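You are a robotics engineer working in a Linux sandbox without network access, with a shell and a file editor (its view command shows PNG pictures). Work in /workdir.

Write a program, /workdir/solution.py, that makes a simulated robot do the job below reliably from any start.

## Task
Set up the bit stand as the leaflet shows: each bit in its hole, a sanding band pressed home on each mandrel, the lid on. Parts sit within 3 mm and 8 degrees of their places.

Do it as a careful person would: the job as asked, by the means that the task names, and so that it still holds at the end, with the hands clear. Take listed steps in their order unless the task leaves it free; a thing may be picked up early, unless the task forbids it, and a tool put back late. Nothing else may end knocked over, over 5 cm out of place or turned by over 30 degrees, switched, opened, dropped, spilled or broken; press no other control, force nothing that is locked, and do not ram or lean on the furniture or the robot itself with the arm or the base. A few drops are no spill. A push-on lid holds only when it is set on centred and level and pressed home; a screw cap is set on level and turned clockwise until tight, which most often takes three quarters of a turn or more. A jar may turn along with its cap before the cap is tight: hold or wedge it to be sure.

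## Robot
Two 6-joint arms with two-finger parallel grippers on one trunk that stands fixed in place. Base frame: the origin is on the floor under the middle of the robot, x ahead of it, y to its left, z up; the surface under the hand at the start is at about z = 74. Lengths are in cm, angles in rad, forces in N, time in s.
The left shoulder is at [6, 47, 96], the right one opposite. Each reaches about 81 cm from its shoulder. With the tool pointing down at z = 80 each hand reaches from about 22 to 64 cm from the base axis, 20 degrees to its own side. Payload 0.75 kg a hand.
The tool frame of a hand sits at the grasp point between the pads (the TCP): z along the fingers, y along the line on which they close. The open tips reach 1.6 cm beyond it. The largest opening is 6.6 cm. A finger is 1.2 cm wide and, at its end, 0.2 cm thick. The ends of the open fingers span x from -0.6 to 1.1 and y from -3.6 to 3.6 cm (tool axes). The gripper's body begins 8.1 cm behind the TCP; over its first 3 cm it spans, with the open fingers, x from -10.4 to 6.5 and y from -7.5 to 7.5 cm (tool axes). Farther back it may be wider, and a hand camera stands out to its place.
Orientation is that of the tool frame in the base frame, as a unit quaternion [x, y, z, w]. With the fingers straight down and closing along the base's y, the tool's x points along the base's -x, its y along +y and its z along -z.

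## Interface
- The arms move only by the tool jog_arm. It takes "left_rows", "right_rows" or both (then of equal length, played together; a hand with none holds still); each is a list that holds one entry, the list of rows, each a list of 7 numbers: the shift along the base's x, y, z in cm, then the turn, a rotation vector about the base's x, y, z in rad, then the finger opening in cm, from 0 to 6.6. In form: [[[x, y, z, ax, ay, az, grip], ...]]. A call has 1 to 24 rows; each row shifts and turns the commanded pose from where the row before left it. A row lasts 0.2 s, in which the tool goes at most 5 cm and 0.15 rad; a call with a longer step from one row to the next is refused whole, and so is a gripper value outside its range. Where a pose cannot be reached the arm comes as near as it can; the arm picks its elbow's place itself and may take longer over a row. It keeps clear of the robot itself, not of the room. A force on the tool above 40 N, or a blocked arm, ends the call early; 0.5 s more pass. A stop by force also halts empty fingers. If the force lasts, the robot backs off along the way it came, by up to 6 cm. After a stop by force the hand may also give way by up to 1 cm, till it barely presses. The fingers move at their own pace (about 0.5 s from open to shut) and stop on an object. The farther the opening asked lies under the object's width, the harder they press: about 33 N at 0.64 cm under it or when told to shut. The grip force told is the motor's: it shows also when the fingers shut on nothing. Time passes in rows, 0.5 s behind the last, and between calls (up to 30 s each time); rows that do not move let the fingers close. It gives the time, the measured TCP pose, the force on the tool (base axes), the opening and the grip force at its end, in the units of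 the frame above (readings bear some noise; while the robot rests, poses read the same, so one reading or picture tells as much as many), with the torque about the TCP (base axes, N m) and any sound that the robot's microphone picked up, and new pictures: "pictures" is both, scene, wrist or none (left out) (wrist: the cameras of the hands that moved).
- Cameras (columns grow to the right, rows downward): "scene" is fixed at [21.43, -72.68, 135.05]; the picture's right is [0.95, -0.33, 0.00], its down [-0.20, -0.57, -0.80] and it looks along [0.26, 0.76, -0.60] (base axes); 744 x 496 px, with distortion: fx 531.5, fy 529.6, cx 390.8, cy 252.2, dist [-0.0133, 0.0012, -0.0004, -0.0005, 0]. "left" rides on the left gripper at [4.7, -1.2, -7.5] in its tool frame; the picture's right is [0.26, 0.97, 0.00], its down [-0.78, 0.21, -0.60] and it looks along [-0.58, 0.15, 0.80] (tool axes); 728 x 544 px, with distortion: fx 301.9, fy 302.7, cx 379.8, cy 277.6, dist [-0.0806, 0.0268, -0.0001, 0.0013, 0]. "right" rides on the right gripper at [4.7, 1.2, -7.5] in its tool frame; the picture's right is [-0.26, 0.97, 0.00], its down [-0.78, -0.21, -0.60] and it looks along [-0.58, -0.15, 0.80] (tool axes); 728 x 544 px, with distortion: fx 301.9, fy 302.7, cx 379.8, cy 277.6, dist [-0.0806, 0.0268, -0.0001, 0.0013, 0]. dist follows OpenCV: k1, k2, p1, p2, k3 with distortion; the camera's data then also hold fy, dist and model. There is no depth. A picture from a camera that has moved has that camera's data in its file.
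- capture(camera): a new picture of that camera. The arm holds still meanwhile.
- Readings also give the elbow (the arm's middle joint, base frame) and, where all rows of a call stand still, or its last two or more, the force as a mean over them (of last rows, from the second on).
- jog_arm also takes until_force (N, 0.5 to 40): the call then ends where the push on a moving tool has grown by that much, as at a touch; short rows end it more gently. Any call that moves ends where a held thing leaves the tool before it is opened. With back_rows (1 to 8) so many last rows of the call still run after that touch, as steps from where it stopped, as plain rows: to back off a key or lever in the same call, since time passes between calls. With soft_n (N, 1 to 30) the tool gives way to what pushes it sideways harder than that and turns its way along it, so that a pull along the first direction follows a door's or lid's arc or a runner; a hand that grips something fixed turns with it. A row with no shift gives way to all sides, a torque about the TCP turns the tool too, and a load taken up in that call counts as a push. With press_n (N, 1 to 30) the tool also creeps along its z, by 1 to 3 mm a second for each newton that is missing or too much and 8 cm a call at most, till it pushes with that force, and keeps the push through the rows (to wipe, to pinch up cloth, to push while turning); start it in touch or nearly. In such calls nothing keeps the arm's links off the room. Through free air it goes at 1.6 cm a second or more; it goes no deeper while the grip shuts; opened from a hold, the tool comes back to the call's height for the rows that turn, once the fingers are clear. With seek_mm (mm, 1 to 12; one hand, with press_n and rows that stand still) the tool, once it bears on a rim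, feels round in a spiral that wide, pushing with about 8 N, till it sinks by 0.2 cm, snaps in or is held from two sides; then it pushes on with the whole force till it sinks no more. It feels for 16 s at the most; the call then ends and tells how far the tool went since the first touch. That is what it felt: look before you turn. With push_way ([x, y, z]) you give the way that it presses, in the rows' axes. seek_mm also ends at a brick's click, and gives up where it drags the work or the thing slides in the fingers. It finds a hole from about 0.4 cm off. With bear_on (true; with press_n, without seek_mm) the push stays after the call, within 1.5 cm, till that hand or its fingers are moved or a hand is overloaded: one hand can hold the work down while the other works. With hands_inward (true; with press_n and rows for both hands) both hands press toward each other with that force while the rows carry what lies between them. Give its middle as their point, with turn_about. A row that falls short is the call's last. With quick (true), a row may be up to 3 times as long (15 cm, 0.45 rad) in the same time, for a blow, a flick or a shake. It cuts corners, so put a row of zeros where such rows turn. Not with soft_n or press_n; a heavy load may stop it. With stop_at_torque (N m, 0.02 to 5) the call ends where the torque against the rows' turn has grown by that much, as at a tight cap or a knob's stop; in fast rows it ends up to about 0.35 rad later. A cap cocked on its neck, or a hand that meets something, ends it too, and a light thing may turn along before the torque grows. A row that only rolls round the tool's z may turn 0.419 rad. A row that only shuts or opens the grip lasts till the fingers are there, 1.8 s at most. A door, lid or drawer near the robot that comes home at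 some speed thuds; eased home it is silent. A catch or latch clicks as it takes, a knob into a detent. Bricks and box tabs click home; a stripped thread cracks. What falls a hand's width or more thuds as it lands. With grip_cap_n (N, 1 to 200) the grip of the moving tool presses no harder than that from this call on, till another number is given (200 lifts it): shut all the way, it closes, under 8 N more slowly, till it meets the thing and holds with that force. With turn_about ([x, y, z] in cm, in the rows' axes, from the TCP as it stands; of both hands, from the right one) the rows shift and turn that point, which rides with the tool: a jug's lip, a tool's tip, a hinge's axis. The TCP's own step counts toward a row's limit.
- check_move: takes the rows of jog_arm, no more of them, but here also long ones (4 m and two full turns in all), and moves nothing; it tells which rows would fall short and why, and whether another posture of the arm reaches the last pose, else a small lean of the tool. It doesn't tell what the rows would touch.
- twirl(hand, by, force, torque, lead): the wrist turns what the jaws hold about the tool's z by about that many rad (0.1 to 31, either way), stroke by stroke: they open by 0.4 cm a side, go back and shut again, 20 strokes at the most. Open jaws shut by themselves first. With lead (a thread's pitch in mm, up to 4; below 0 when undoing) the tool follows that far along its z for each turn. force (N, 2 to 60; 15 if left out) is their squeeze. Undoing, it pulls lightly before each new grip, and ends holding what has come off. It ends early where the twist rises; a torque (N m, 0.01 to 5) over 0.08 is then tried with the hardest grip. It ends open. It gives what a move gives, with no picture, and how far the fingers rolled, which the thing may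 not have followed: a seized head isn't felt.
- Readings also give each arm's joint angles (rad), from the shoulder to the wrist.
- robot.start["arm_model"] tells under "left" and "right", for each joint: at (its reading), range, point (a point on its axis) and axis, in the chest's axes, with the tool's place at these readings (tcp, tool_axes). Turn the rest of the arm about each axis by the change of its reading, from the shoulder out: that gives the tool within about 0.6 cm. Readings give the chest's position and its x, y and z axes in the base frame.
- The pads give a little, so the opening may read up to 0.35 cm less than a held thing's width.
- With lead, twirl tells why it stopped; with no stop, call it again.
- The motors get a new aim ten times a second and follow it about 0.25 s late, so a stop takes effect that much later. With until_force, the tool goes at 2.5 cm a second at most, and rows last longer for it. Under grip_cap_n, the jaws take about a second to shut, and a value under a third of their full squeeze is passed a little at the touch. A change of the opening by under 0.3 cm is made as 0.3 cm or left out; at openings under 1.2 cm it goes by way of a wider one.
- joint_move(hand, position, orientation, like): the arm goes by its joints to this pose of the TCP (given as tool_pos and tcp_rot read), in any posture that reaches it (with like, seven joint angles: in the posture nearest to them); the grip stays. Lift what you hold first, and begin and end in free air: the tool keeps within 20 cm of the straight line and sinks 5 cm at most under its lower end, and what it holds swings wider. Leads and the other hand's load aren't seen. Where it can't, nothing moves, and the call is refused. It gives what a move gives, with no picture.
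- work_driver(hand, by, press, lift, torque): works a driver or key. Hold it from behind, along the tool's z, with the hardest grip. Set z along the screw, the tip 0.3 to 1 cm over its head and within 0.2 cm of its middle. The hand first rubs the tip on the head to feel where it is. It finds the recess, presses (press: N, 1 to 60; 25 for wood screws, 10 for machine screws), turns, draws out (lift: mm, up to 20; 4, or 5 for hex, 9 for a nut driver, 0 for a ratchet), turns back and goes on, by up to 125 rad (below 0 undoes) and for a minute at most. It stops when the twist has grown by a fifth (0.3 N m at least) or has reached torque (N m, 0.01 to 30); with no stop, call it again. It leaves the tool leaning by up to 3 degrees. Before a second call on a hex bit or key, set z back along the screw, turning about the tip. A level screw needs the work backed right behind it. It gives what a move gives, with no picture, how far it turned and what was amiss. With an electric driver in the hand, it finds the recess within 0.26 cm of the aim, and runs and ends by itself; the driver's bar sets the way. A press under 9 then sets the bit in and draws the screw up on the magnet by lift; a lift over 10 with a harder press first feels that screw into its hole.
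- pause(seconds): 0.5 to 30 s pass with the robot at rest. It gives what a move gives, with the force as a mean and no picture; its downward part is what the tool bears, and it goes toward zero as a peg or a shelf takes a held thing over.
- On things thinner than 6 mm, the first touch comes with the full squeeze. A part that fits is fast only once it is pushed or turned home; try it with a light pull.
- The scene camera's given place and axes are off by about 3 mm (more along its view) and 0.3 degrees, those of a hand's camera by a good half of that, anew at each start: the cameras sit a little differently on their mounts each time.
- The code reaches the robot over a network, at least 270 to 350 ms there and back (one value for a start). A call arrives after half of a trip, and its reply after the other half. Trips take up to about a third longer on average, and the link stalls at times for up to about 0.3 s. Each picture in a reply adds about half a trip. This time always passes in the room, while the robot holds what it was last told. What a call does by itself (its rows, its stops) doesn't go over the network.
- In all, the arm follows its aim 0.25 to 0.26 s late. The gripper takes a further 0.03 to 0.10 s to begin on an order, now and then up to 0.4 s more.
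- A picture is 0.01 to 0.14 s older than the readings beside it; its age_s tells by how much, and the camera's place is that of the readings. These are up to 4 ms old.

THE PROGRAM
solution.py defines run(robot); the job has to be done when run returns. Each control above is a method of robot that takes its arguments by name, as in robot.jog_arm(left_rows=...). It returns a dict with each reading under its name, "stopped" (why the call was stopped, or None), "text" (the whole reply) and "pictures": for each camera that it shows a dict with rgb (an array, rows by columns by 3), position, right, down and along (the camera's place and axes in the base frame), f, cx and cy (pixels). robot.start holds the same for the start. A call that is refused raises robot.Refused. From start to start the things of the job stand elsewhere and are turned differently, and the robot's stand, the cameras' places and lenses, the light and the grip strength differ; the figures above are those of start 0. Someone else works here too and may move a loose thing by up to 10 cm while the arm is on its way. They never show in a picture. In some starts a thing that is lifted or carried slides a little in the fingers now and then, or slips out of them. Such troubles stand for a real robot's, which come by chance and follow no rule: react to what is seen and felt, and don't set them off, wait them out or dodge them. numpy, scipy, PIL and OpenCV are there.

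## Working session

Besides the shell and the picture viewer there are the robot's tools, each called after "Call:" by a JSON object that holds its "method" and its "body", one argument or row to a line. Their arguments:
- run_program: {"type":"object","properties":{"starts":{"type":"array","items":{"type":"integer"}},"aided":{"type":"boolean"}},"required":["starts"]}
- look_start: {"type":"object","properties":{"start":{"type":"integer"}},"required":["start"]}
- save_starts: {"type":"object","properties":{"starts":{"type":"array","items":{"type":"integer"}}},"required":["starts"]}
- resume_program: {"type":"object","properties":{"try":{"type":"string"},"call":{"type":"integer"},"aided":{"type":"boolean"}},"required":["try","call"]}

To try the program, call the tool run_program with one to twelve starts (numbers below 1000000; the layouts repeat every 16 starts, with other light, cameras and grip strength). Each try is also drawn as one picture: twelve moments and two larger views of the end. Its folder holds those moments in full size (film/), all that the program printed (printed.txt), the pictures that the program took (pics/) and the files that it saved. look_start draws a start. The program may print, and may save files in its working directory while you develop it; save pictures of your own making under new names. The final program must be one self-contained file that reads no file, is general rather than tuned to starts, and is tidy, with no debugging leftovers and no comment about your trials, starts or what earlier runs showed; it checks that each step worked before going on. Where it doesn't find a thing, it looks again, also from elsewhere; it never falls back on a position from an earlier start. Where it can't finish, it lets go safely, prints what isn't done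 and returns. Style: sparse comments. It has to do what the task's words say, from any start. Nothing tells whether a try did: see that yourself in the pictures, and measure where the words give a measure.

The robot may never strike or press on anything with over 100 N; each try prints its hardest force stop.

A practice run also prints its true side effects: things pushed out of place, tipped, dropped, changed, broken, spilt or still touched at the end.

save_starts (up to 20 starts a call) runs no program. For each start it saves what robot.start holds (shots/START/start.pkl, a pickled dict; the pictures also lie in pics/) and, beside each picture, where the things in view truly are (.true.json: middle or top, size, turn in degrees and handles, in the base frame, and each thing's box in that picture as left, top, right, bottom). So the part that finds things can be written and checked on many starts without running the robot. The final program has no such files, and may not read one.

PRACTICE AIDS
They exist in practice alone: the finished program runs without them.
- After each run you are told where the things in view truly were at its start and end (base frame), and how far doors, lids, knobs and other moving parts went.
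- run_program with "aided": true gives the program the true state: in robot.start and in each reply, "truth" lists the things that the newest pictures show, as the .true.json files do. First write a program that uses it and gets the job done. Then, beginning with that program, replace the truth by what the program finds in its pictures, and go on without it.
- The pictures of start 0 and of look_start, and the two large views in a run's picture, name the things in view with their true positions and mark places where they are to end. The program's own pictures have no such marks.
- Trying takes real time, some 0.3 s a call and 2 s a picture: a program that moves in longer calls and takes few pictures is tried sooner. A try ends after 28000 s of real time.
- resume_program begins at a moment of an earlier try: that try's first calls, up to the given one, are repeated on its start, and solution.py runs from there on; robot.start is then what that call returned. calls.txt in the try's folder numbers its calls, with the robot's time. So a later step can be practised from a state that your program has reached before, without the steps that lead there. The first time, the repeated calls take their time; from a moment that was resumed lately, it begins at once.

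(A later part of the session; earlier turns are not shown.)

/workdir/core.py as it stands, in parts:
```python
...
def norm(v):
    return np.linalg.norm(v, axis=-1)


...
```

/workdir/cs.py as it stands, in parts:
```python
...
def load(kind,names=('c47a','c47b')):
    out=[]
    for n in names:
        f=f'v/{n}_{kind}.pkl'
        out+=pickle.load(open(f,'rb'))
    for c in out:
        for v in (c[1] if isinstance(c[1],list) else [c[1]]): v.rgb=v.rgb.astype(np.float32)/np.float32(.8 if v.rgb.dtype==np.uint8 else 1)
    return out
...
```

```bash
cd /workdir && cat exp27.py && cat wedge.py && cat wrapper.py && cat pick.py && cat u36.py && cat exp26.py && ls runs | tail -30
```

```text
from dv import *
import os
def state(bit):
    B=[t for t in D.truth if t['name']=='bit board']; bits=[t for t in D.truth if t['size'][0]<2 and t['size'][2]>3]
    if not B: return None
    b=min(bits,key=lambda t:norm(np.array(t['centre'])-bit.middle())); a=np.radians(B[0]['yaw']); d=np.array(b['centre'])-B[0]['centre']
    return dict(rel=np.array([d[0]*np.cos(a)+d[1]*np.sin(a),d[1]*np.cos(a)-d[0]*np.sin(a),d[2]]),tilt=b['tilt'],board=B[0]['centre'],yaw=B[0]['yaw'],btilt=B[0]['tilt'],at=b['centre'])
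def rows(arm,*ws,cap=None):
    arm.grip=ws[-1]; arm.send([[0,0,0,0,0,0,w] for w in ws],grip_cap_n=cap); return arm.width()
STYLES={'A':lambda a:[rows(a,0,0,0,cap=12),rows(a,0,cap=200)],
        'B':lambda a:[rows(a,1.3,0.95,0.62,0.3,cap=200),rows(a,0,cap=200)],
        'C':lambda a:[rows(a,0,0,0,cap=3),rows(a,0,cap=200)],
        'D':lambda a:[rows(a,1.3,0.95,0.62,0.3,cap=5),rows(a,0,cap=200)]}
def run(robot):
    D.pics=False; D.cap=9999
    S=D.S=Job(robot); S.search=lambda *a:None; S.attempt(S.calibrate); S.attempt(S.survey); arm=S.left
    rng=np.random.default_rng(int(os.getcwd().split('start')[-1])); out=[]; t0=time.time()
    bits=[t for t in S.things if t.kind in ('flame','carbide')]+[t for t in S.things if t.kind=='mandrel'][:2]+[t for t in S.things if t.kind in ('flame','carbide')]+[t for t in S.things if t.kind=='mandrel'][2:]
    dead=set()
    for bit in bits:
        if bit in dead or time.time()-t0>1300: continue
        try:
            S.unrest=0.2; g=S.choose(bit,S.base.at(BACK_ROW[1],DECK-1.2),()); S.approach(g)
            for n in range(16):
                style=rng.choice(list(STYLES)); off=rng.choice([0,0.15,0.3])*rng.choice([-1,1]); y=arm.pose()[1][:,1]
                arm.centre(g.on_tool,g.point()+off*y); miss=(arm.point(g.on_tool)-g.point())@arm.pose()[1]; a=state(bit); p=arm.point(TIP); t=S.link.reply['time_s']
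                ws=STYLES[style](arm); t=S.link.reply['time_s']-t; moved=(arm.point(TIP)-p)@arm.pose()[1]; rows(arm,2.0); bias=arm.bias
                rec=dict(kind=bit.kind,style=style,miss=miss,ws=ws,a=a,t=t,moved=moved,tilt=np.arccos(-arm.pose()[1][2,2]),call=len(robot.log)); out.append(rec)
                try: S.sight_before_grasp(g,False)
                finally:
                    rec['b']=state(bit); rec['crop']=S.link.reply['pictures']['left']['rgb'][130:310,300:450].copy()
                    rec['shift']=(bit.at(0)-S.board.at(bit.hole,FOAM-SLOT_DEPTH))@arm.pose()[1]; rec['bias']=(arm.bias-bias)@arm.pose()[1]
                if rec['b'] and rec['b']['tilt']>3 or abs(rec['shift'][1])>0.2:
                    print('WEDGED',bit,style,miss); rec['wedged']=True
                    if len(out)>2 and all(r.get('wedged') for r in out[-3:]): dead.add(bit); break
                if norm(((arm.point(g.on_tool)-g.point())@arm.pose()[1])[[0,2]])>0.25: arm.rise(1.4); S.straddle(g)
            arm.lift(4)
        except Trouble as e:
            print('TROUBLE',e); arm.set_grip(2.0); arm.lift(4); S.refind(S.board,arm)
        pickle.dump(out,open('bench.pkl','wb'))
import numpy as np, cv2
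from scipy.spatial.transform import Rotation
class W:
    def __init__(s,robot):
        s.robot=robot; s.r=robot.start; s.tiles=[]; s.grip=2.0
        s.R=Rotation.from_quat(s.r['left_tcp_rot']).as_matrix(); s.p0=np.array(s.r['left_tool_pos']); s.name=None; s.tell('start')
    def tell(s,tag):
        r=s.r; T=r.get('truth') or []; p=np.array(r['left_tool_pos']); out=''
        if 'left' in (r.get('pictures') or {}):
            tip=p+s.R@[.35,0,1.55]
            B=[t for t in T if t['name']=='bit board']; bits=[t for t in T if t['size'][0]<2 and t['size'][2]>3]
            if bits and B:
                b=min(bits,key=lambda t:np.linalg.norm(np.array(t['centre'])-tip)); a=np.radians(B[0]['yaw']); d=np.array(b['centre'])-B[0]['centre']
                out=f"bit {np.round([d[0]*np.cos(a)+d[1]*np.sin(a),d[1]*np.cos(a)-d[0]*np.sin(a),d[2]],1).tolist()} tilt {b['tilt']} board {B[0]['centre']} {B[0]['yaw']} {B[0]['tilt']}"
            im=r['pictures']['left']['rgb'][130:310,300:450,::-1]
            im=cv2.resize((255*(im/255.)**0.6).astype(np.uint8),None,fx=1.7,fy=1.7,interpolation=cv2.INTER_CUBIC)[::-1,::-1].copy(); cv2.putText(im,tag,(5,20),0,0.6,(0,0,255),2); s.tiles.append(im)
        print(f"{tag} t{r['time_s']%100:.1f} w {r['left_grip_width']} g {r['left_grasp_force']} F {r['left_contact_force']} d {np.round((p-s.p0)@s.R,2).tolist()} {out}")
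    def close(s,w,cap=None,n=3,pic=True):
        s.grip=w; kw={'grip_cap_n':cap} if cap else {}
        if pic: kw['pictures']='wrist'
        s.r=s.robot.jog_arm(left_rows=[[[0,0,0,0,0,0,w]]*n],**kw); s.tell(f'grip {w} cap {cap}')
    def move(s,d,rot=(0,0,0),n=1,pic=True,**kw):
        if pic: kw['pictures']='wrist'
        s.r=s.robot.jog_arm(left_rows=[[[*map(float,np.array(d)/n),*map(float,np.array(rot)/n),s.grip]]*n],**kw); s.tell(f'move {np.round(d,2).tolist()}')
    def save(s):
        t=s.tiles
        while len(t)%6: t.append(np.zeros_like(t[0]))
        cv2.imwrite('tiles.png',np.vstack([np.hstack(t[k:k+6]) for k in range(0,len(t),6)]))
import sys, os, traceback, importlib; sys.path.append('/workdir')
from dev import Log
def run(robot):
    import pick
    exp=importlib.import_module(pick.exp(int(os.getcwd().split('start')[-1])))
    robot=Log(robot); out=sys.stdout; sys.stdout=open('out.txt','w',buffering=1)
    try: exp.run(robot)
    except Exception: traceback.print_exc(file=sys.stdout)
    finally: robot.save(); sys.stdout.close(); sys.stdout=out
def exp(s): return 'exp27'
import pickle,glob,sys,numpy as np,cv2
np.set_printoptions(precision=2,suppress=True,linewidth=200)
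A=[]
for f in sorted(glob.glob(f'runs/{sys.argv[1]}_start*/bench.pkl')):
    prev=None
    for r in pickle.load(open(f,'rb')):
        r['run']=f[5:-10]; r['after']=bool(prev and prev.get('wedged') and prev['kind']==r['kind'] or r['a'] and r['a']['tilt']>3); prev=r
        if r['a'] and r.get('b'): A.append(r)
print(len(A),'styles: time',{s:np.mean([r['t'] for r in A if r['style']==s]).round(1) for s in sorted({r['style'] for r in A})})
bad=lambda r:r['b']['tilt']>3 or abs(r['shift'][1])>0.2
for s in sorted({r['style'] for r in A}):
    line=s+': '
    for lo,hi in ((0,.1),(.1,.22),(.22,.5)):
        B=[r for r in A if r['style']==s and not r['after'] and lo<=abs(r['miss'][1])<hi]
        line+=f" |{lo}-{hi}| "+' '.join(f"{k[:2]} {sum(bad(r) for r in B if r['kind']==k)}/{sum(r['kind']==k for r in B)}" for k in ('mandrel','flame','carbide'))
    B=[r for r in A if r['style']==s and r['after']]; print(line,' when wedged, stays',sum(map(bad,B)),'/',len(B))
W=[r for r in A if bad(r) and not r['after']]
for r in W[:int(sys.argv[2])]: print(r['run'][-2:],r['kind'][:4],r['style'],r['miss'],r['ws'],'tilt',r['a']['tilt'],r['b']['tilt'],'shift',r['shift'],'mv',r['moved'],r['b']['yaw']-r['a']['yaw'])
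T=[]
for r in W[:30]:
    im=cv2.resize((255*(r['crop'][20:150,25:125,::-1]/255.)**0.6).astype(np.uint8),None,fx=1.5,fy=1.5,interpolation=cv2.INTER_CUBIC)[::-1,::-1].copy(); cv2.putText(im,f"{r['style']} {r['miss'][1]:.2f} t{r['b']['tilt']}",(3,14),0,0.5,(0,0,255),1); T.append(im)
while len(T)%10: T.append(0*T[0])
if T: cv2.imwrite('v/a.png',np.vstack([np.hstack(T[k:k+10]) for k in range(0,len(T),10)]))
from dv import *
import exp20
def run(robot):
    core.PLAN[:]=[s for s in core.PLAN if s[0] in HEADS]
    exp20.run(robot)
058_start75
059_start84
059_start85
059_start86
059_start87
059_start88
059_start89
059_start90
059_start91
059_start92
059_start93
059_start94
059_start95
060_start75
060_start89
060_start90
060_start91
061_start90
062_start91
063_start75
064_start91
065_start75
065_start84
065_start85
065_start87
065_start89
065_start90
065_start91
065_start92
zz_replay
```

```bash
cd /workdir && cp cores/core059.py solution.py && cat u22.py && python u22.py 059 && ls runs/059_start88 runs/059_start88/film && cat runs/059_start88/printed.txt
```

```text
import sys, glob, json, re, os
import numpy as np, cv2
tag=sys.argv[1]
tiles=[]
for d in sorted(glob.glob(f'runs/{tag}_start*'), key=lambda s:int(s.split('start')[1])):
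    ps=sorted(glob.glob(d+'/pics/*.png'), key=lambda p:int(os.path.basename(p).split('_')[0]))
    p=ps[-1]
    im=cv2.imread(p)
    im=im[0:330,110:620]
    cv2.putText(im,d.split('_')[-1]+' '+os.path.basename(p),(5,20),0,0.6,(0,0,255),2)
    tiles.append(im)
while len(tiles)%3: tiles.append(np.zeros_like(tiles[0]))
cv2.imwrite('v/a.png',np.vstack([np.hstack(tiles[k:k+3]) for k in range(0,len(tiles),3)]))
runs/059_start88:
calls.txt
film
film.png
pics
printed.txt
solution.py

runs/059_start88/film:
00_0s.png
01_86s.png
02_153s.png
03_316s.png
04_604s.png
05_825s.png
06_1133s.png
07_1393s.png
08_1902s.png
09_2596s.png
10_2878s.png
11_3320s.png
Trying again: the mandrel came up with the pink band.
Trying again: the blue band is not where it was.
The bit stand is set up.
```

View /workdir/v/a.png

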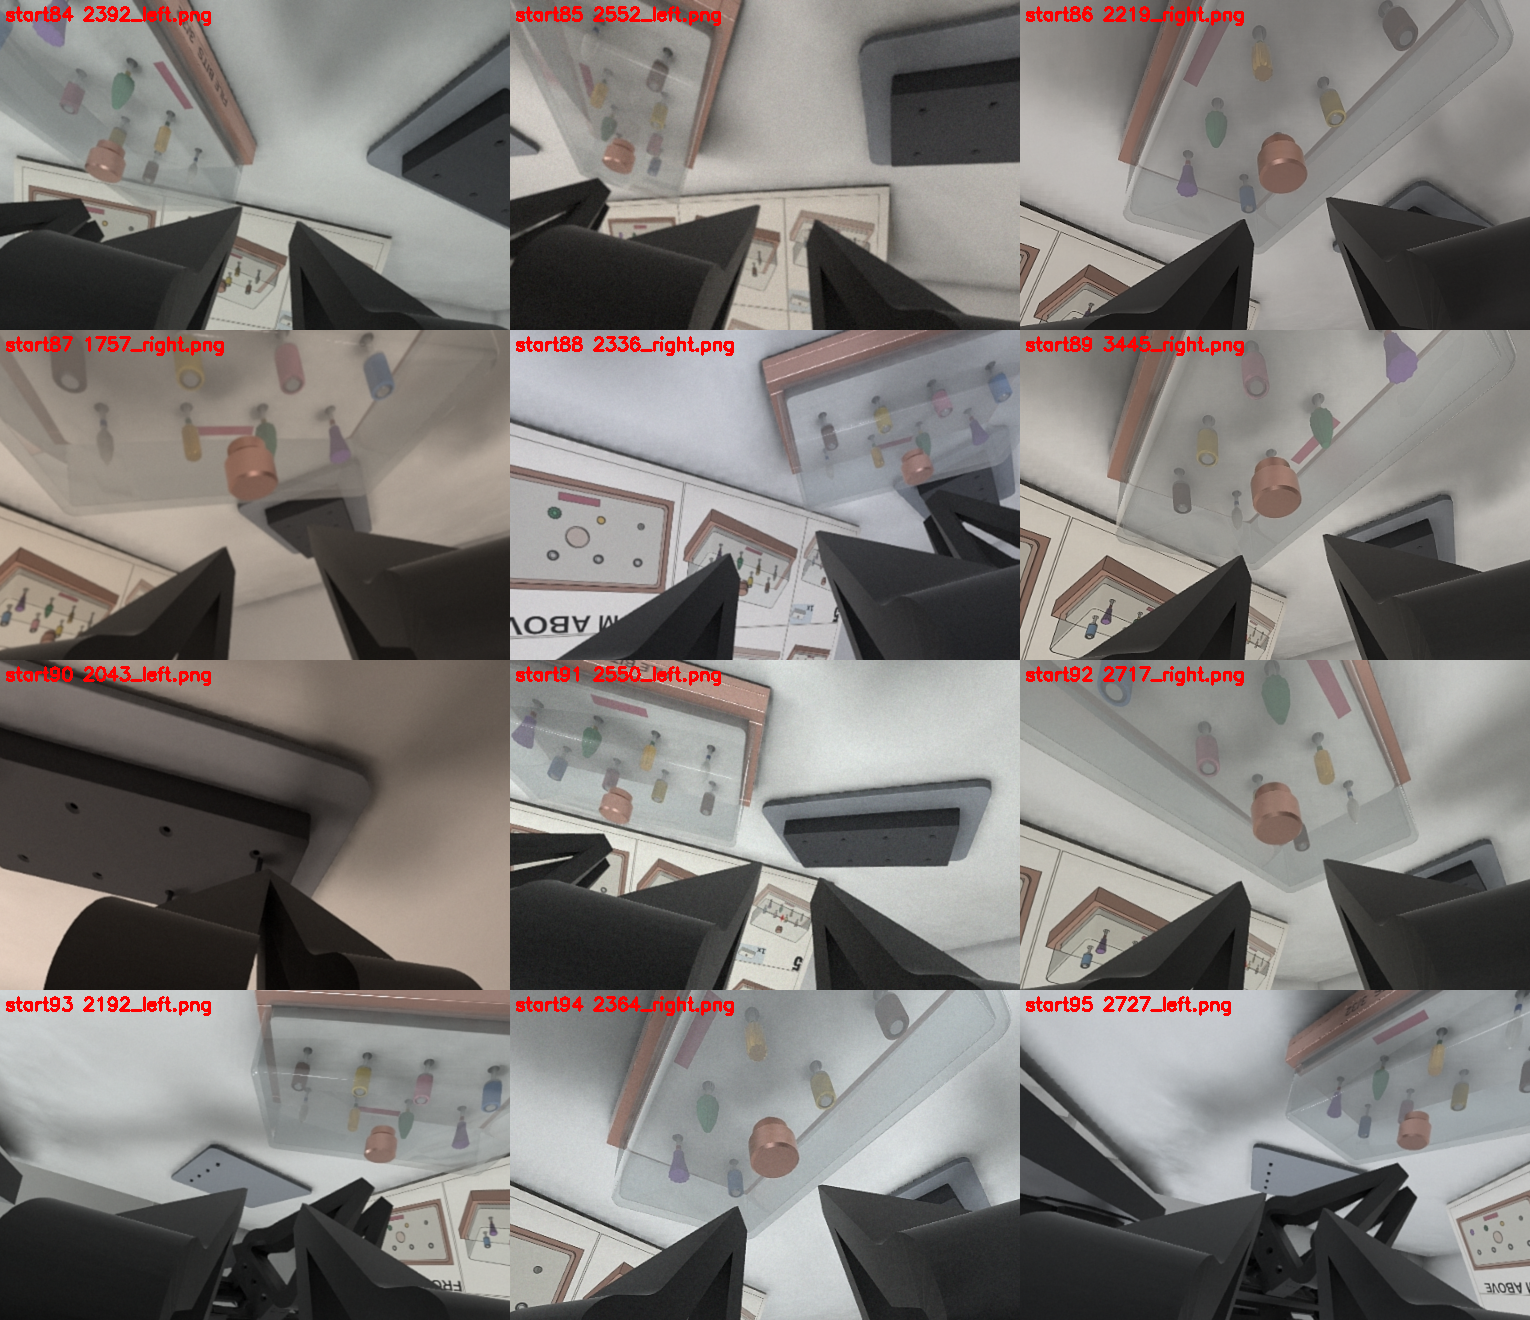

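```bash
cd /workdir; cat dv.py; cat exp20.py; cat dev.py
```

```text
"""dev helpers: tracing of core"""
import core, dbg, cv2, numpy as np, time, pickle
from core import *
np.set_printoptions(precision=2,suppress=True,linewidth=200)
class D: n=0; T={}; truth=[]; views=[]; S=None; pics=True
def save(im,name):
    D.n+=1
    if D.pics: cv2.imwrite(f'd{D.n:03d}_{name}.jpg',im,[cv2.IMWRITE_JPEG_QUALITY,90])
def wrapm(cls,name,after):
    f=getattr(cls,name)
    def g(*a,**k):
        r=f(*a,**k); after(r,*a,**k); return r
    setattr(cls,name,g)
def upd(r,link,**k):
    t=link.reply.get('truth')
    if t and k.get('pictures'):
        D.truth=t
        for x in t: D.T[x['name']]=x
wrapm(Link,'jog',upd)
def near(p,r=3): return [(t['name'],t['centre'],t['tilt'],t['yaw']) for t in D.truth if np.linalg.norm(np.array(t['centre'][:2])-p[:2])<r and t['size'][0]<2]
def shade(view):
    v=copy.copy(view); v.rgb=view.rgb*np.where(view.hidden[...,None]>0,[.8,.8,1.15],1); return v
def refined(r,thing,views,*a,**k):
    arm=thing.carrier if isinstance(thing.carrier,Arm) else None
    if arm and not k.get('final') or k.get('reaches')==[1.5]: return
    print('   refine',thing,'%.2f'%r,'axis',thing.axis(),'t',thing.t, ('R',thing.R[:,2],'w',arm.width(),'true',[x[1:3] for x in near(thing.at(LENGTH[thing.kind]/2),.8) if x[1][2]>thing.at(0)[2]+.3]) if arm else '','#%d'%(D.n+1))
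    box=int(np.clip(LENGTH.get(thing.kind,4)*20,40,80)) if thing.kind!='lid' else 280
    save(np.hstack([dbg.draw(shade(v),[thing.model(v.o)],box,200/box,rot=True) for v in views]),str(thing).replace(' ','_'))
wrapm(Thing,'refine',refined)
def mkmh(_mh):
    def mh(arm,views):
        r=_mh(arm,views); refined(r,arm.held,views,final=True); return r
    return staticmethod(mh)
for _n in ('measure_hold','measure_bit','measure_band'):
    if hasattr(Handler,_n): setattr(Handler,_n,mkmh(getattr(Handler,_n)))
def offs(r,th,view,sigma):
    if not th.sunk: return
    p=copy.copy(th); p.put(th.at(0)+r[0],th.pose()[1],None); print('   offset',th,r[0]*10,'%.2f'%r[1],'#%d'%(D.n+1))
    save(dbg.draw(shade(view),[p.model(view.o)],80,2.5,rot=True),'offset')
if hasattr(Thing,'offset'):
    wrapm(Thing,'offset',offs)
    _ce=Arm.centre
    def ce(arm,local,goal):
        n=len(arm.link.robot.log); a=(arm.point(local)-goal)@arm.pose()[1]*10; _ce(arm,local,goal); print('   centre',a,(arm.point(local)-goal)@arm.pose()[1]*10,len(arm.link.robot.log)-n)
    Arm.centre=ce
    wrapm(Arm,'rock',lambda r,arm,l:print('  ROCK',arm.width()))
def keep(v,th):
    v=copy.copy(v); v.arm=None; pickle.dump((v,Thing(th.kind,*th.pose(),None,th.colour)),open(f'case{D.n+1}.pkl','wb'))
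def reg(r,S,view,thing,*a,**k):
    if not r: print(' NOT registered',view.arm.side,thing,'#%d'%(D.n+1)); keep(S.clear_of(view,thing),thing); save(dbg.draw(shade(view),[thing.model(view.o)],None,1,rot=True),'unreg')
    elif D.verbose: print('   reg',view.arm.side,thing,'bias',view.arm.bias*10)
D.verbose=False
_al=Scene.align
def al(view,thing,sigma):
    b=view.arm.bias; r=_al(view,thing,sigma); print('   align',thing,'%.2f'%r,(view.arm.bias-b)*10,'#%d'%(D.n+1))
    save(dbg.draw(shade(view),[thing.model(view.o)],50,4,rot=True),'align'); return r
Scene.align=staticmethod(al)
wrapm(Scene,'register',reg)
wrapm(Arm,'set_grip',lambda r,arm,o,**k:print('   grip',o,k,r,arm.read('grasp_force')))
def stopd(r,link,**k):
    if r: print('   STOP',r)
    if 'heard' in link.reply['text'] or 'sound' in link.reply['text']: print('   SOUND',[l for l in link.reply['text'].split('\n') if 'heard' in l or 'sound' in l])
wrapm(Link,'jog',stopd)
def pressed(r,link,**k):
    if 'until_force' in k: print('   until',r,link.reply['right_tool_pos'],link.reply['right_contact_force'])
    if 'press_n' in k:
        arm=D.S.left if 'left_rows' in k else D.S.right; q=link.reply
        print('   press',k['press_n'],arm.held and (arm.held.at(0)-D.S.base.at(0))[2].round(2),arm.point(TIP),arm.read('contact_force'),q.get(arm.side+'_mean force'),q.get('heard'),q['stopped'],'w',arm.width(),arm.read('grasp_force'))
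wrapm(Link,'jog',pressed)
def chosen(g,S,thing,*a): print('   chose',thing,g.arm.side,'staged' if g.staged else 'direct','tilt %.2f'%np.arccos(-g.R()[2,2]),'open',g.opening,'at',thing.at(0),'call',len(S.link.robot.log))
wrapm(Planner,'choose',chosen)

_sink=Arm.sink
def sink(arm,local,goal,*a,**k):
    n=len(arm.link.robot.log); r=_sink(arm,local,goal,*a,**k)
    print('   sink',r,(arm.point(local)-goal)*10,'push %.1f'%arm.push(),'calls',len(arm.link.robot.log)-n); return r
Arm.sink=sink

def resume(robot,run,name='state'):
    S,*rest=pickle.load(open(f'/workdir/runs/{run}/{name}.pkl','rb')); S.link.robot=robot; S.link.reply=robot.start; D.S=S; S.__class__=Job; S.link.snapped=False; S.fast=getattr(S,'fast',set()); S.dice=np.random.default_rng(0); S.unrest=0.0; S.checked=getattr(S,'checked',set(S.done.values()))
    for s in S.calibration.sights: s.moved=getattr(s,'moved',False)
    for t in S.things: t.hole=getattr(t,'hole',None) or (t.sunk and min(BACK_ROW+FRONT_ROW+SLOTS,key=lambda h:norm(t.t[:2]-h)))
    for t in S.things: t.keyed=getattr(t,'keyed',t.kind!='band')
    for a in S.arms:
        if not hasattr(a,'slack'): a.slack=np.zeros(6)
    return (S,*rest)
def checkpoint(S,*rest,name='state.pkl',base=0):
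    robot=S.link.robot; S.link.robot=None; pickle.dump((S,*rest,base+len(robot.log)-1),open(name,'wb')); S.link.robot=robot
def tr(name):
    t=[x for x in D.truth if name in x['name']]
    return [(x['centre'],x['tilt'],x['yaw']) for x in t]

_lift=Arm.lift
def lift(arm,h,*a,**k):
    p=arm.point(TIP); r=_lift(arm,h,*a,**k); print('   lift %.1f'%h,(arm.point(TIP)-p)*10); return r
Arm.lift=lift
_press=Arm.press
def press(arm,local,force):
    n=len(arm.link.robot.log); r=_press(arm,local,force); L=arm.link.robot.log[n:]
    print('   pressed',arm.link.snapped,arm.side,'tilt %.2f'%np.arccos(-arm.pose()[1][2,2]),'over' if arm.pose()[1][2,0]>0 else 'under','free',arm.free,[round(l[2][arm.side+'_contact_force'][2]-arm.free) for l in L],'lat',L[max(len(L)-2,0)][2][arm.side+'_contact_force'][:2]); return r
Arm.press=press
def lidm(r,S,arm,*a):
    lid=arm.held; T=[x for x in D.truth if 'lid' in x['name']]; B=[x for x in D.truth if 'base' in x['name']]
    print('   lid %.2f'%r,'rel',(lid.at(2.9)-S.base.at(1.3)),'turn',rotvec(S.squaring(lid))*1e3,'true',T and B and (np.array(T[0]['centre'])-B[0]['centre'],T[0]['tilt'],T[0]['yaw']-B[0]['yaw']))
wrapm(Handler,'measure_lid',lidm)
_r=Thing.refine
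def r2(th,views,*a,**k):
    r=_r(th,views,*a,**k)
    if th.kind=='lid': save(np.hstack([dbg.draw(v,[th.model(v.o)],None,1,gamma=1,rot=True) for v in views]),'lid')
    return r
Thing.refine=r2
_si=Sight.__init__
D.scores=[]
def si(s,view,thing,search,sigma):
    _si(s,view,thing,search,sigma); D.scores.append((thing.kind,search,round(s.score,2),int(s.count)))
Sight.__init__=si
def shown(r,S,thing,view):
    print('   shown',thing,r,view.arm.side,'#%d'%D.n)
wrapm(Job,'shown',shown)
def spotted(b,S,view,kind):
    print('   spot',kind,b and ('%.2f'%b.score,b.middle(),'%.0f'%np.degrees(b.yaw()),near(b.middle(),1.5)[:1]),'#%d'%(D.n+1))
    if b: D.n+=1; cv2.imwrite(f'd{D.n:03d}_spot.jpg',dbg.draw(shade(view),[b.model(view.o)],80,2.5,rot=True))
wrapm(Scene,'spot_bit',spotted)
def traced(r,th,view,*a):
    if th.kind in HEADS and len(a)>1: return
    print('   trace',th,'%.2f %.2f'%r,'axis',th.axis(),'mid',th.middle(),th.carrier,[x[1:] for x in near(th.middle(),1.5)][:1],'#%d'%(D.n+1))
    box=int(np.clip(LENGTH.get(th.kind,4)*20,40,80)); save(dbg.draw(shade(view),[th.model(view.o)],box,200/box,rot=True),'trace')
wrapm(Thing,'trace',traced)
def risen(r,S,m,w,h,band):
    T=[x for x in D.truth if 'mandrel' in x['name'] and 'sanding band for' not in x['name'] and x['size'][2]>3 and norm(np.array(x['centre'][:2])-m.at(2)[:2])<1.3]
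    print('  RISEN',r,'h %.2f'%h,'true',[round(x['centre'][2]-77,2) for x in T],'w',S.other(w).width())
wrapm(Handler,'has_risen',risen)
class Cap(BaseException): pass
def cap(r,link,**k):
    if len(link.robot.log)>D.cap: raise SystemError('call cap')
D.cap=4000
wrapm(Link,'jog',cap)
from dv import *
def run(robot):
    t0=time.time(); _do=Job.do
    def do(S,step):
        D.S=S; print('=====',step[0],'call',len(robot.log),'t %.0f'%S.link.reply['time_s'],'real %.0f cpu %.0f rss %d'%(time.time()-t0,time.process_time(),__import__('resource').getrusage(0).ru_maxrss//1024))
        if not any(a.held for a in S.arms): checkpoint(S,name='s%02d.pkl'%PLAN.index(step))
        return _do(S,step)
    Job.do=do
    try: core.run(robot)
    finally:
        Job.do=_do
        print('   scores',' '.join('%s%d:%.2f'%(k[:2],s,c) for k,s,c,n in D.scores if c<0.5))
import numpy as np, pickle
from kin import *
import os
class Pics:
    def __init__(s,pics):
        s.path=os.path.abspath('pics.bin'); s.names=list(pics)
        with open(s.path,'ab') as f: s.at=f.tell(); pickle.dump(pics,f)
    def __contains__(s,k): return k in s.names
    def __getitem__(s,k):
        with open(s.path,'rb') as f: f.seek(s.at); return pickle.load(f)[k]
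class Log:
    def __init__(s,robot): s.r=robot; s.log=[('start',{},robot.start,None)]; s.start=robot.start; s.Refused=robot.Refused; s.tag=None
    def __getattr__(s,n):
        def f(**kw):
            r=getattr(s.r,n)(**kw); q=dict(r)
            if isinstance(q.get('pictures'),dict) and q['pictures'] and type(s.r).__name__!='Replay': q['pictures']=Pics(q['pictures'])
            s.log.append((n,kw,q,s.tag))
            if len(s.log)%300==0 and type(s.r).__name__!='Replay': s.save()
            return r
        return f
    def save(s): pickle.dump(s.log,open('log.pkl','wb'))
class Arm:
    def __init__(s,robot,h):
        s.robot=robot; s.h=h; s.k=Kin(h,robot.start['chest position']); s.r=robot.start
        s.p=np.array(s.r[h+'_tool_pos']); s.R=Rot.from_quat(s.r[h+'_tcp_rot']).as_matrix(); s.grip=6.6
        s.qc=s.k.ik(s.p,s.R)
    def q(s): return np.delete(s.r[s.h+'_joint angles'],2)
    def path(s,qs,tag=None,**kw):
        rows=[]
        for q in qs:
            p,R=s.k.fk(q); rows.append([*map(float,p-s.p),*map(float,Rot.from_matrix(R@s.R.T).as_rotvec()),s.grip]); s.p,s.R=p,R
        s.qc=np.array(qs[-1]); s.robot.tag=(s.h,s.qc.copy(),tag)
        while rows:
            k=dict(kw) if len(rows)<=24 else {}
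            s.r=s.robot.jog_arm(**{s.h+'_rows':[rows[:24]]},**k); rows=rows[24:]
            if s.r['stopped']: print('STOP',s.r['stopped'])
        return s.r
    def goq(s,q,n=None,**kw):
        p,R=s.k.fk(q)
        n=n or int(max(np.linalg.norm(p-s.p)/2.5,np.linalg.norm(Rot.from_matrix(R@s.R.T).as_rotvec())/0.1,np.abs(q-s.qc).max()/0.1))+1
        return s.path([s.qc+(q-s.qc)*(i+1)/n for i in range(n)],**kw)
    def go(s,p,R,**kw): return s.goq(s.k.ik(np.array(p,float),R),**kw)
```

```bash
cd /workdir && python u36.py 065 30; grep -n "clasp" -A8 cores/core055.py | head -40; ls cores
```

```text
683 styles: time {np.str_('A'): np.float64(3.9), np.str_('B'): np.float64(4.2), np.str_('C'): np.float64(3.9), np.str_('D'): np.float64(5.0)}
A:  |0-0.1| ma 1/32 fl 0/12 ca 2/19 |0.1-0.22| ma 0/21 fl 0/5 ca 0/8 |0.22-0.5| ma 1/30 fl 1/9 ca 1/9  when wedged, stays 3 / 4
B:  |0-0.1| ma 0/43 fl 0/18 ca 4/17 |0.1-0.22| ma 0/24 fl 0/6 ca 0/13 |0.22-0.5| ma 0/31 fl 0/12 ca 0/12  when wedged, stays 7 / 7
C:  |0-0.1| ma 0/36 fl 1/11 ca 0/16 |0.1-0.22| ma 1/23 fl 1/11 ca 0/13 |0.22-0.5| ma 0/43 fl 0/7 ca 0/14  when wedged, stays 3 / 5
D:  |0-0.1| ma 0/38 fl 2/11 ca 0/17 |0.1-0.22| ma 1/24 fl 1/8 ca 0/16 |0.22-0.5| ma 1/27 fl 0/13 ca 1/11  when wedged, stays 2 / 7
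75 flam C [ 0.09 -0.11 -0.1 ] [0.42, 0.34] tilt 0 3 shift [0.01 0.25 0.02] mv [-0.2  -0.01 -0.  ] 0.0
75 carb B [ 0.44 -0.06  0.07] [0.63, 0.51] tilt 3 11 shift [-0.21 -0.27  0.03] mv [ 0.1   0.39 -0.03] -2.0
84 carb A [ 0.15 -0.34 -0.06] [0.55, 0.53] tilt 3 4 shift [ 0.04  0.15 -0.05] mv [ 0.    0.06 -0.02] 0.0
84 carb B [-0.12  0.07  0.13] [0.55, 0.5] tilt 1 7 shift [ 0.03 -0.06 -0.05] mv [-0.07 -0.09 -0.02] 1.0
85 carb A [ 0.2  -0.03  0.14] [0.6, 0.55] tilt 3 3 shift [ 0.04 -0.33  0.14] mv [-0.07 -0.1   0.08] 2.0
85 mand D [ 0.26 -0.18  0.05] [0.52, 0.47] tilt 3 4 shift [-0.06  0.13 -0.  ] mv [-0.04  0.01  0.09] 0.0
85 carb A [0.18 0.07 0.03] [0.62, 0.62] tilt 2 14 shift [0.1  0.07 0.04] mv [0.11 0.23 0.16] 3.0
85 flam D [0.02 0.   0.02] [0.57, 0.0] tilt 0 0 shift [-0.03  0.27  0.08] mv [ 0.25 -0.04  0.1 ] 0.0
87 carb D [ 0.44 -0.3   0.05] [0.59, 0.53] tilt 2 3 shift [-0.03 -0.21  0.06] mv [-0.29  0.15  0.08] -1.0
87 flam D [ 0.31 -0.21  0.22] [0.2, 0.0] tilt 3 3 shift [-0.21 -0.67  0.04] mv [ 0.   -0.    0.02] 0.0
89 carb B [-0.12  0.05  0.2 ] [0.37, 0.0] tilt 0 18 shift [ 0.05  0.2  -0.08] mv [-0.21 -0.26 -0.11] 3.0
89 flam C [ 0.29 -0.04  0.1 ] [0.59, 0.0] tilt 0 4 shift [-0.29 -0.2  -0.16] mv [-0.    0.52 -0.01] -2.0
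89 mand D [-0.02 -0.3   0.38] [0.71, 0.71] tilt 0 4 shift [ 0.   -0.09  0.14] mv [ 0.07  0.09 -0.  ] 0.0
91 carb B [0.33 0.1  0.1 ] [0.65, 0.54] tilt 0 1 shift [ 0.03  0.31 -0.13] mv [-0.04  0.37  0.02] 0.0
91 flam A [ 0.5  -0.33  0.12] [0.0, 0.0] tilt 3 4 shift [0.05 0.09 0.01] mv [ 0.03  0.17 -0.08] -12.0
91 mand A [-0.11 -0.32 -0.03] [0.51, 0.48] tilt 0 0 shift [-0.11 -0.33  0.12] mv [-0.04  0.08  0.01] 0.0
92 flam D [ 0.15 -0.04 -0.02] [0.58, 0.0] tilt 0 4 shift [-0.04  0.04  0.03] mv [0.2  0.08 0.02] 1.0
92 mand C [0.27 0.11 0.05] [0.0, 0.0] tilt 3 1 shift [0.01 0.27 0.05] mv [-0.23  0.2  -0.04] 0.0
92 mand A [ 0.03 -0.04  0.19] [0.0, 0.0] tilt 2 15 shift [-0.02  0.08 -0.  ] mv [0.13 0.15 0.11] -3.0
core048.py
core052.py
core053.py
core055.py
core057.py
core059.py
sol056.py
```

```bash
cd /workdir && nproc && free -g | head -2 && cat > u37.py <<'E'
import pickle,glob,sys,numpy as np
np.set_printoptions(precision=2,suppress=True,linewidth=200)
SL=np.array([(x,y) for x in(-5.4,-1.8,1.8,5.4) for y in(-2,2)])
def off(s): return np.linalg.norm(SL-s['rel'][:2],axis=1).min()
def wedged(s): return off(s)>0.22 or s['tilt']>6
A=[]
for f in sorted(glob.glob(f'runs/{sys.argv[1]}_start*/bench.pkl')):
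    for r in pickle.load(open(f,'rb')):
        r['run']=f[5:-10]
        if r['a'] and r.get('b'): A.append(r)
for s in sorted({r['style'] for r in A}):
    for k in ('mandrel','flame','carbide'):
        B=[r for r in A if r['style']==s and r['kind']==k and not wedged(r['a'])]
        w=np.array([r['ws'] for r in B]); print(s,k,sum(wedged(r['b']) for r in B),'/',len(B),'w0',np.percentile(w[:,0],[2,10,50,90,98]),'w1',np.percentile(w[:,-1],[2,10,50,90,98]))
for r in A:
    if wedged(r['a']) or wedged(r['b']): print(r['run'][-2:],r['call'],r['kind'][:4],r['style'],r['miss'],r['ws'],'tilt',r['a']['tilt'],r['b']['tilt'],'off %.2f %.2f'%(off(r['a']),off(r['b'])),'z %.1f %.1f'%(r['a']['rel'][2],r['b']['rel'][2]),'shift',r['shift'],'T %.2f'%r['tilt'],r['b']['yaw']-r['a']['yaw'])
E
python u37.py 065; sed -n 1,136p src/b_shapes.py | head -75
```

```text
2
               total        used        free      shared  buff/cache   available
Mem:               3           0           3           0           0           3
A mandrel 1 / 83 w0 [0.   0.48 0.5  0.61 0.69] w1 [0.   0.45 0.47 0.6  0.69]
A flame 0 / 27 w0 [0.   0.46 0.5  0.51 0.51] w1 [0.   0.41 0.45 0.47 0.49]
A carbide 1 / 37 w0 [0.15 0.54 0.55 0.6  0.65] w1 [0.   0.51 0.53 0.55 0.65]
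B mandrel 0 / 101 w0 [0.2  0.44 0.51 0.53 0.68] w1 [0.   0.44 0.47 0.51 0.68]
B flame 0 / 36 w0 [0.46 0.46 0.5  0.53 0.54] w1 [0.43 0.45 0.46 0.48 0.52]
B carbide 4 / 42 w0 [0.5  0.53 0.56 0.62 0.71] w1 [0.32 0.5  0.53 0.55 0.63]
C mandrel 1 / 101 w0 [0.   0.53 0.55 0.67 0.71] w1 [0.   0.44 0.47 0.65 0.71]
C flame 0 / 31 w0 [0.25 0.53 0.55 0.56 0.59] w1 [0.   0.4  0.46 0.48 0.55]
C carbide 0 / 42 w0 [0.59 0.59 0.61 0.62 0.68] w1 [0.5  0.51 0.55 0.61 0.63]
D mandrel 0 / 89 w0 [0.36 0.48 0.53 0.67 0.75] w1 [0.   0.44 0.47 0.65 0.72]
D flame 0 / 31 w0 [0.34 0.48 0.53 0.56 0.59] w1 [0.   0.   0.46 0.49 0.56]
D carbide 2 / 46 w0 [0.57 0.57 0.6  0.68 0.72] w1 [0.5  0.51 0.59 0.67 0.7 ]
75 1074 carb B [ 0.44 -0.06  0.07] [0.63, 0.51] tilt 3 11 off 0.11 0.20 z 1.8 1.8 shift [-0.21 -0.27  0.03] T 0.63 -2.0
75 1120 carb C [0.54 0.25 0.01] [0.61, 0.49] tilt 11 2 off 0.20 0.04 z 1.8 1.8 shift [-0.01  0.08 -0.04] T 0.66 -2.0
84 332 carb B [-0.12  0.07  0.13] [0.55, 0.5] tilt 1 7 off 0.08 0.14 z 1.8 1.8 shift [ 0.03 -0.06 -0.05] T 0.70 1.0
84 375 carb D [ 0.22 -0.23 -0.01] [0.6, 0.0] tilt 7 3 off 0.14 0.15 z 1.8 1.8 shift [-0.02 -0.02 -0.05] T 0.75 4.0
84 1292 carb C [-0.31  0.3   0.2 ] [0.0, 0.0] tilt 19 19 off 0.23 0.23 z 1.7 1.7 shift [0.12 0.12 0.  ] T 0.45 2.0
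84 1333 carb A [ 0.2   0.07 -0.01] [0.62, 0.57] tilt 19 19 off 0.23 0.31 z 1.7 1.7 shift [-0.08  0.1   0.07] T 0.49 -1.0
84 1392 carb B [ 0.13  0.06 -0.04] [0.65, 0.62] tilt 20 19 off 0.31 0.23 z 1.7 1.7 shift [0.36 0.04 0.36] T 0.55 -2.0
85 102 carb B [ 0.12 -0.1   0.01] [0.62, 0.62] tilt 1 3 off 0.08 0.22 z 1.8 1.8 shift [ 0.12  0.02 -0.01] T 0.42 -2.0
85 109 carb C [-0.09 -0.19  0.24] [0.65, 0.52] tilt 3 2 off 0.22 0.13 z 1.8 1.8 shift [ 0.13 -0.01 -0.04] T 0.42 0.0
85 1626 carb A [0.18 0.07 0.03] [0.62, 0.62] tilt 2 14 off 0.04 0.23 z 1.8 1.7 shift [0.1  0.07 0.04] T 0.60 3.0
85 1930 flam D [0.02 0.   0.02] [0.57, 0.0] tilt 0 0 off 0.31 0.31 z 1.9 1.9 shift [-0.03  0.27  0.08] T 0.40 0.0
85 1950 flam B [-0.06  0.09  0.16] [0.57, 0.55] tilt 0 0 off 0.31 0.27 z 1.9 1.9 shift [-0.02  0.29  0.06] T 0.42 -8.0
89 321 carb B [-0.12  0.05  0.2 ] [0.37, 0.0] tilt 0 18 off 0.01 0.22 z 1.8 1.7 shift [ 0.05  0.2  -0.08] T 0.71 3.0
89 1145 flam D [ 0.33 -0.25  0.16] [0.56, 0.56] tilt 1 2 off 0.28 0.29 z 1.9 1.9 shift [-0.12  0.13  0.09] T 0.59 -18.0
91 255 carb D [0.2  0.02 0.16] [0.61, 0.54] tilt 1 2 off 0.18 0.25 z 1.8 1.8 shift [-0.02  0.1  -0.14] T 0.39 -7.0
91 278 carb D [ 0.19 -0.   -0.03] [0.65, 0.54] tilt 2 2 off 0.25 0.28 z 1.8 1.8 shift [-0.05  0.09 -0.11] T 0.42 -2.0
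91 313 carb C [0.25 0.25 0.11] [0.68, 0.54] tilt 2 2 off 0.28 0.28 z 1.8 1.8 shift [-0.02  0.19  0.01] T 0.46 -4.0
92 378 carb D [ 0.04 -0.03  0.05] [0.72, 0.67] tilt 3 3 off 0.12 0.27 z 1.8 1.8 shift [ 0.08  0.06 -0.06] T 0.70 -1.0
92 1635 mand C [0.27 0.11 0.05] [0.0, 0.0] tilt 3 1 off 0.13 0.32 z 1.8 1.8 shift [0.01 0.27 0.05] T 0.54 0.0
92 1677 mand A [0.02 0.18 0.25] [0.0, 0.0] tilt 1 1 off 0.32 0.32 z 1.8 1.8 shift [-0.04  0.16  0.09] T 0.61 0.0
92 1703 mand D [ 0.13 -0.27  0.16] [0.2, 0.0] tilt 1 1 off 0.32 0.32 z 1.8 1.8 shift [ 0.01  0.13 -0.03] T 0.64 0.0
92 1725 mand C [-0.09 -0.12  0.04] [0.0, 0.0] tilt 1 1 off 0.32 0.32 z 1.8 1.8 shift [-0.03  0.13  0.12] T 0.67 0.0
92 1730 mand D [-0.04 -0.27  0.16] [0.22, 0.0] tilt 1 1 off 0.32 0.32 z 1.8 1.8 shift [0.01 0.1  0.01] T 0.67 0.0
92 1913 mand A [ 0.03 -0.04  0.19] [0.0, 0.0] tilt 2 15 off 0.10 0.29 z 1.8 1.7 shift [-0.02  0.08 -0.  ] T 0.61 -3.0
92 1943 mand B [0.22 0.22 0.48] [0.2, 0.0] tilt 15 15 off 0.29 0.29 z 1.7 1.7 shift [ 0.   -0.01  0.05] T 0.62 0.0
92 1993 mand B [0.21 0.32 0.25] [0.2, 0.0] tilt 15 15 off 0.29 0.29 z 1.7 1.7 shift [-0.01  0.1  -0.07] T 0.68 0.0
# ---------------------------------------------------------------- shapes of things

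class Shape:
    """Convex pieces as (vertices, layer, colour of inside minus outside). Higher layers hide lower ones."""

    def __init__(self, pieces):
        self.pieces = pieces
        self.V = np.vstack([p[0] for p in pieces])
        self.first = np.cumsum([0] + [len(p[0]) for p in pieces])
        self.sharp = np.ones(len(self.V))


def hue(*rgb):
    return np.r_[unit(np.array(rgb, float)), 0]


ANY = np.array([0, 0, 0, 1.0])
BRIGHT, DARK, COPPER, LABEL = hue(1, 1, 1), hue(-1, -1, -1), hue(1, -0.4, -0.6), hue(0.1, -1, -0.5)

RIM, SEAT, DECK = 1.81, 1.9, 2.6
FOAM, SLOT_DEPTH, BORE_DEPTH = 2.4, 1.4, 1.6
TRAY = 0.8
LID_TOP, KNOB_TOP = 4.2, 5.8
BAND_LENGTH, BAND_RADIUS, BAND_BORE = 1.26, 0.41, 0.32
LENGTH = {'mandrel': 4.0, 'flame': 4.2, 'carbide': 4.1, 'polisher': 4.3, 'brush': 4.22, 'band': BAND_LENGTH, 'lid': KNOB_TOP}
FLANGE = 2.74
SHANK = 0.1175
BACK_ROW = [(x, 1.7) for x in (-5.1, -1.7, 1.7, 5.1)]
FRONT_ROW = [(x, -1.7) for x in (-5.1, -1.7, 1.7, 5.1)]
SLOTS = [(x, y) for y in (2, -2) for x in (-5.4, -1.8, 1.8, 5.4)]
PEGS = [(x, -5.8) for x in (-5.4, -1.8, 1.8, 5.4)]

# The leaflet's plan, left to right as seen from the label.
BAND_ORDER = ['brown', 'yellow', 'pink', 'blue']
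BIT_ORDER = ['flame', 'carbide', 'polisher', 'brush']

# Logarithms of red and of blue over green.
TINTS = {'brown': (0.29, -0.15), 'yellow': (0.14, -0.89), 'pink': (0.34, 0.11), 'blue': (-0.32, 0.29),
         'lid': (0.2, -0.06), 'label': (0.54, 0.18), 'carbide': (0.21, -0.84), 'polisher': (-0.68, -0.3),
         'brush': (0.33, 0.56), 'flame': (0.013, -0.024), 'mandrel': (-0.003, 0.006)}

HEADS = {
    'mandrel': [lathe((2.66, 0.41), (FLANGE, 0.41)), lathe((FLANGE, 0.305), (3.78, 0.305), (4.0, 0.228))],
    'flame': [lathe((2.72, 0.13), (2.99, 0.29), (3.3, 0.325), (3.72, 0.25), (4.06, 0.15), (4.2, 0.03))],
    'carbide': [lathe((2.8, 0.35), (4.02, 0.35), (4.1, 0.28))],
    'polisher': [lathe((2.7, 0.35), (2.96, 0.47), (3.53, 0.41), (4.04, 0.25), (4.3, 0.13))],
    'brush': [lathe((2.7, 0.22), (4.22, 0.49))],
}

# How a bit lies: the height of its axis at the foot, and its slope.
REST = {'mandrel': (0.67, -0.097), 'flame': (0.12, 0.06), 'carbide': (0.35, 0), 'polisher': (0.78, -0.105), 'brush': (0.12, 0.088)}


def bit_shape(kind, sunk):
    head = BRIGHT + 1.6 * ANY if kind == 'flame' else 2 * ANY
    return Shape([(lathe((sunk, SHANK), (2.75, SHANK)), 0, 3 * ANY)] + [(V, 0, head) for V in HEADS[kind]])


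def band_shape(colour):
    rgb = np.exp(np.insert(TINTS[colour], 1, 0))
    return Shape([(lathe((0, BAND_RADIUS), (BAND_LENGTH, BAND_RADIUS)), 0, 1.5 * hue(*rgb - rgb.mean()) + 0.5 * ANY)])


def bore(at, eye):
    """The dark of a countersunk hole as it shows from the eye, drawn on the deck."""
    P = ring(0.136, DECK - 0.135, at, 12)
    P += (eye - P) * 0.135 / max(eye[2] - P[0, 2], 0.5)
    d = P[:, :2] - at
    P[:, :2] = at + d * np.minimum(1, 0.275 / norm(d))[:, None]
    return P


def base_shape(eye):
    pieces = [(slab(8, 4.6, (0, RIM)), 0, 3 * COPPER + 0.3 * ANY),
              (np.vstack([slab(7.15, 3.75, (RIM, DECK - 0.03), 0.4), slab(7.12, 3.72, [DECK], 0.4)]), 1, 0.3 * ANY - 3 * COPPER),
```

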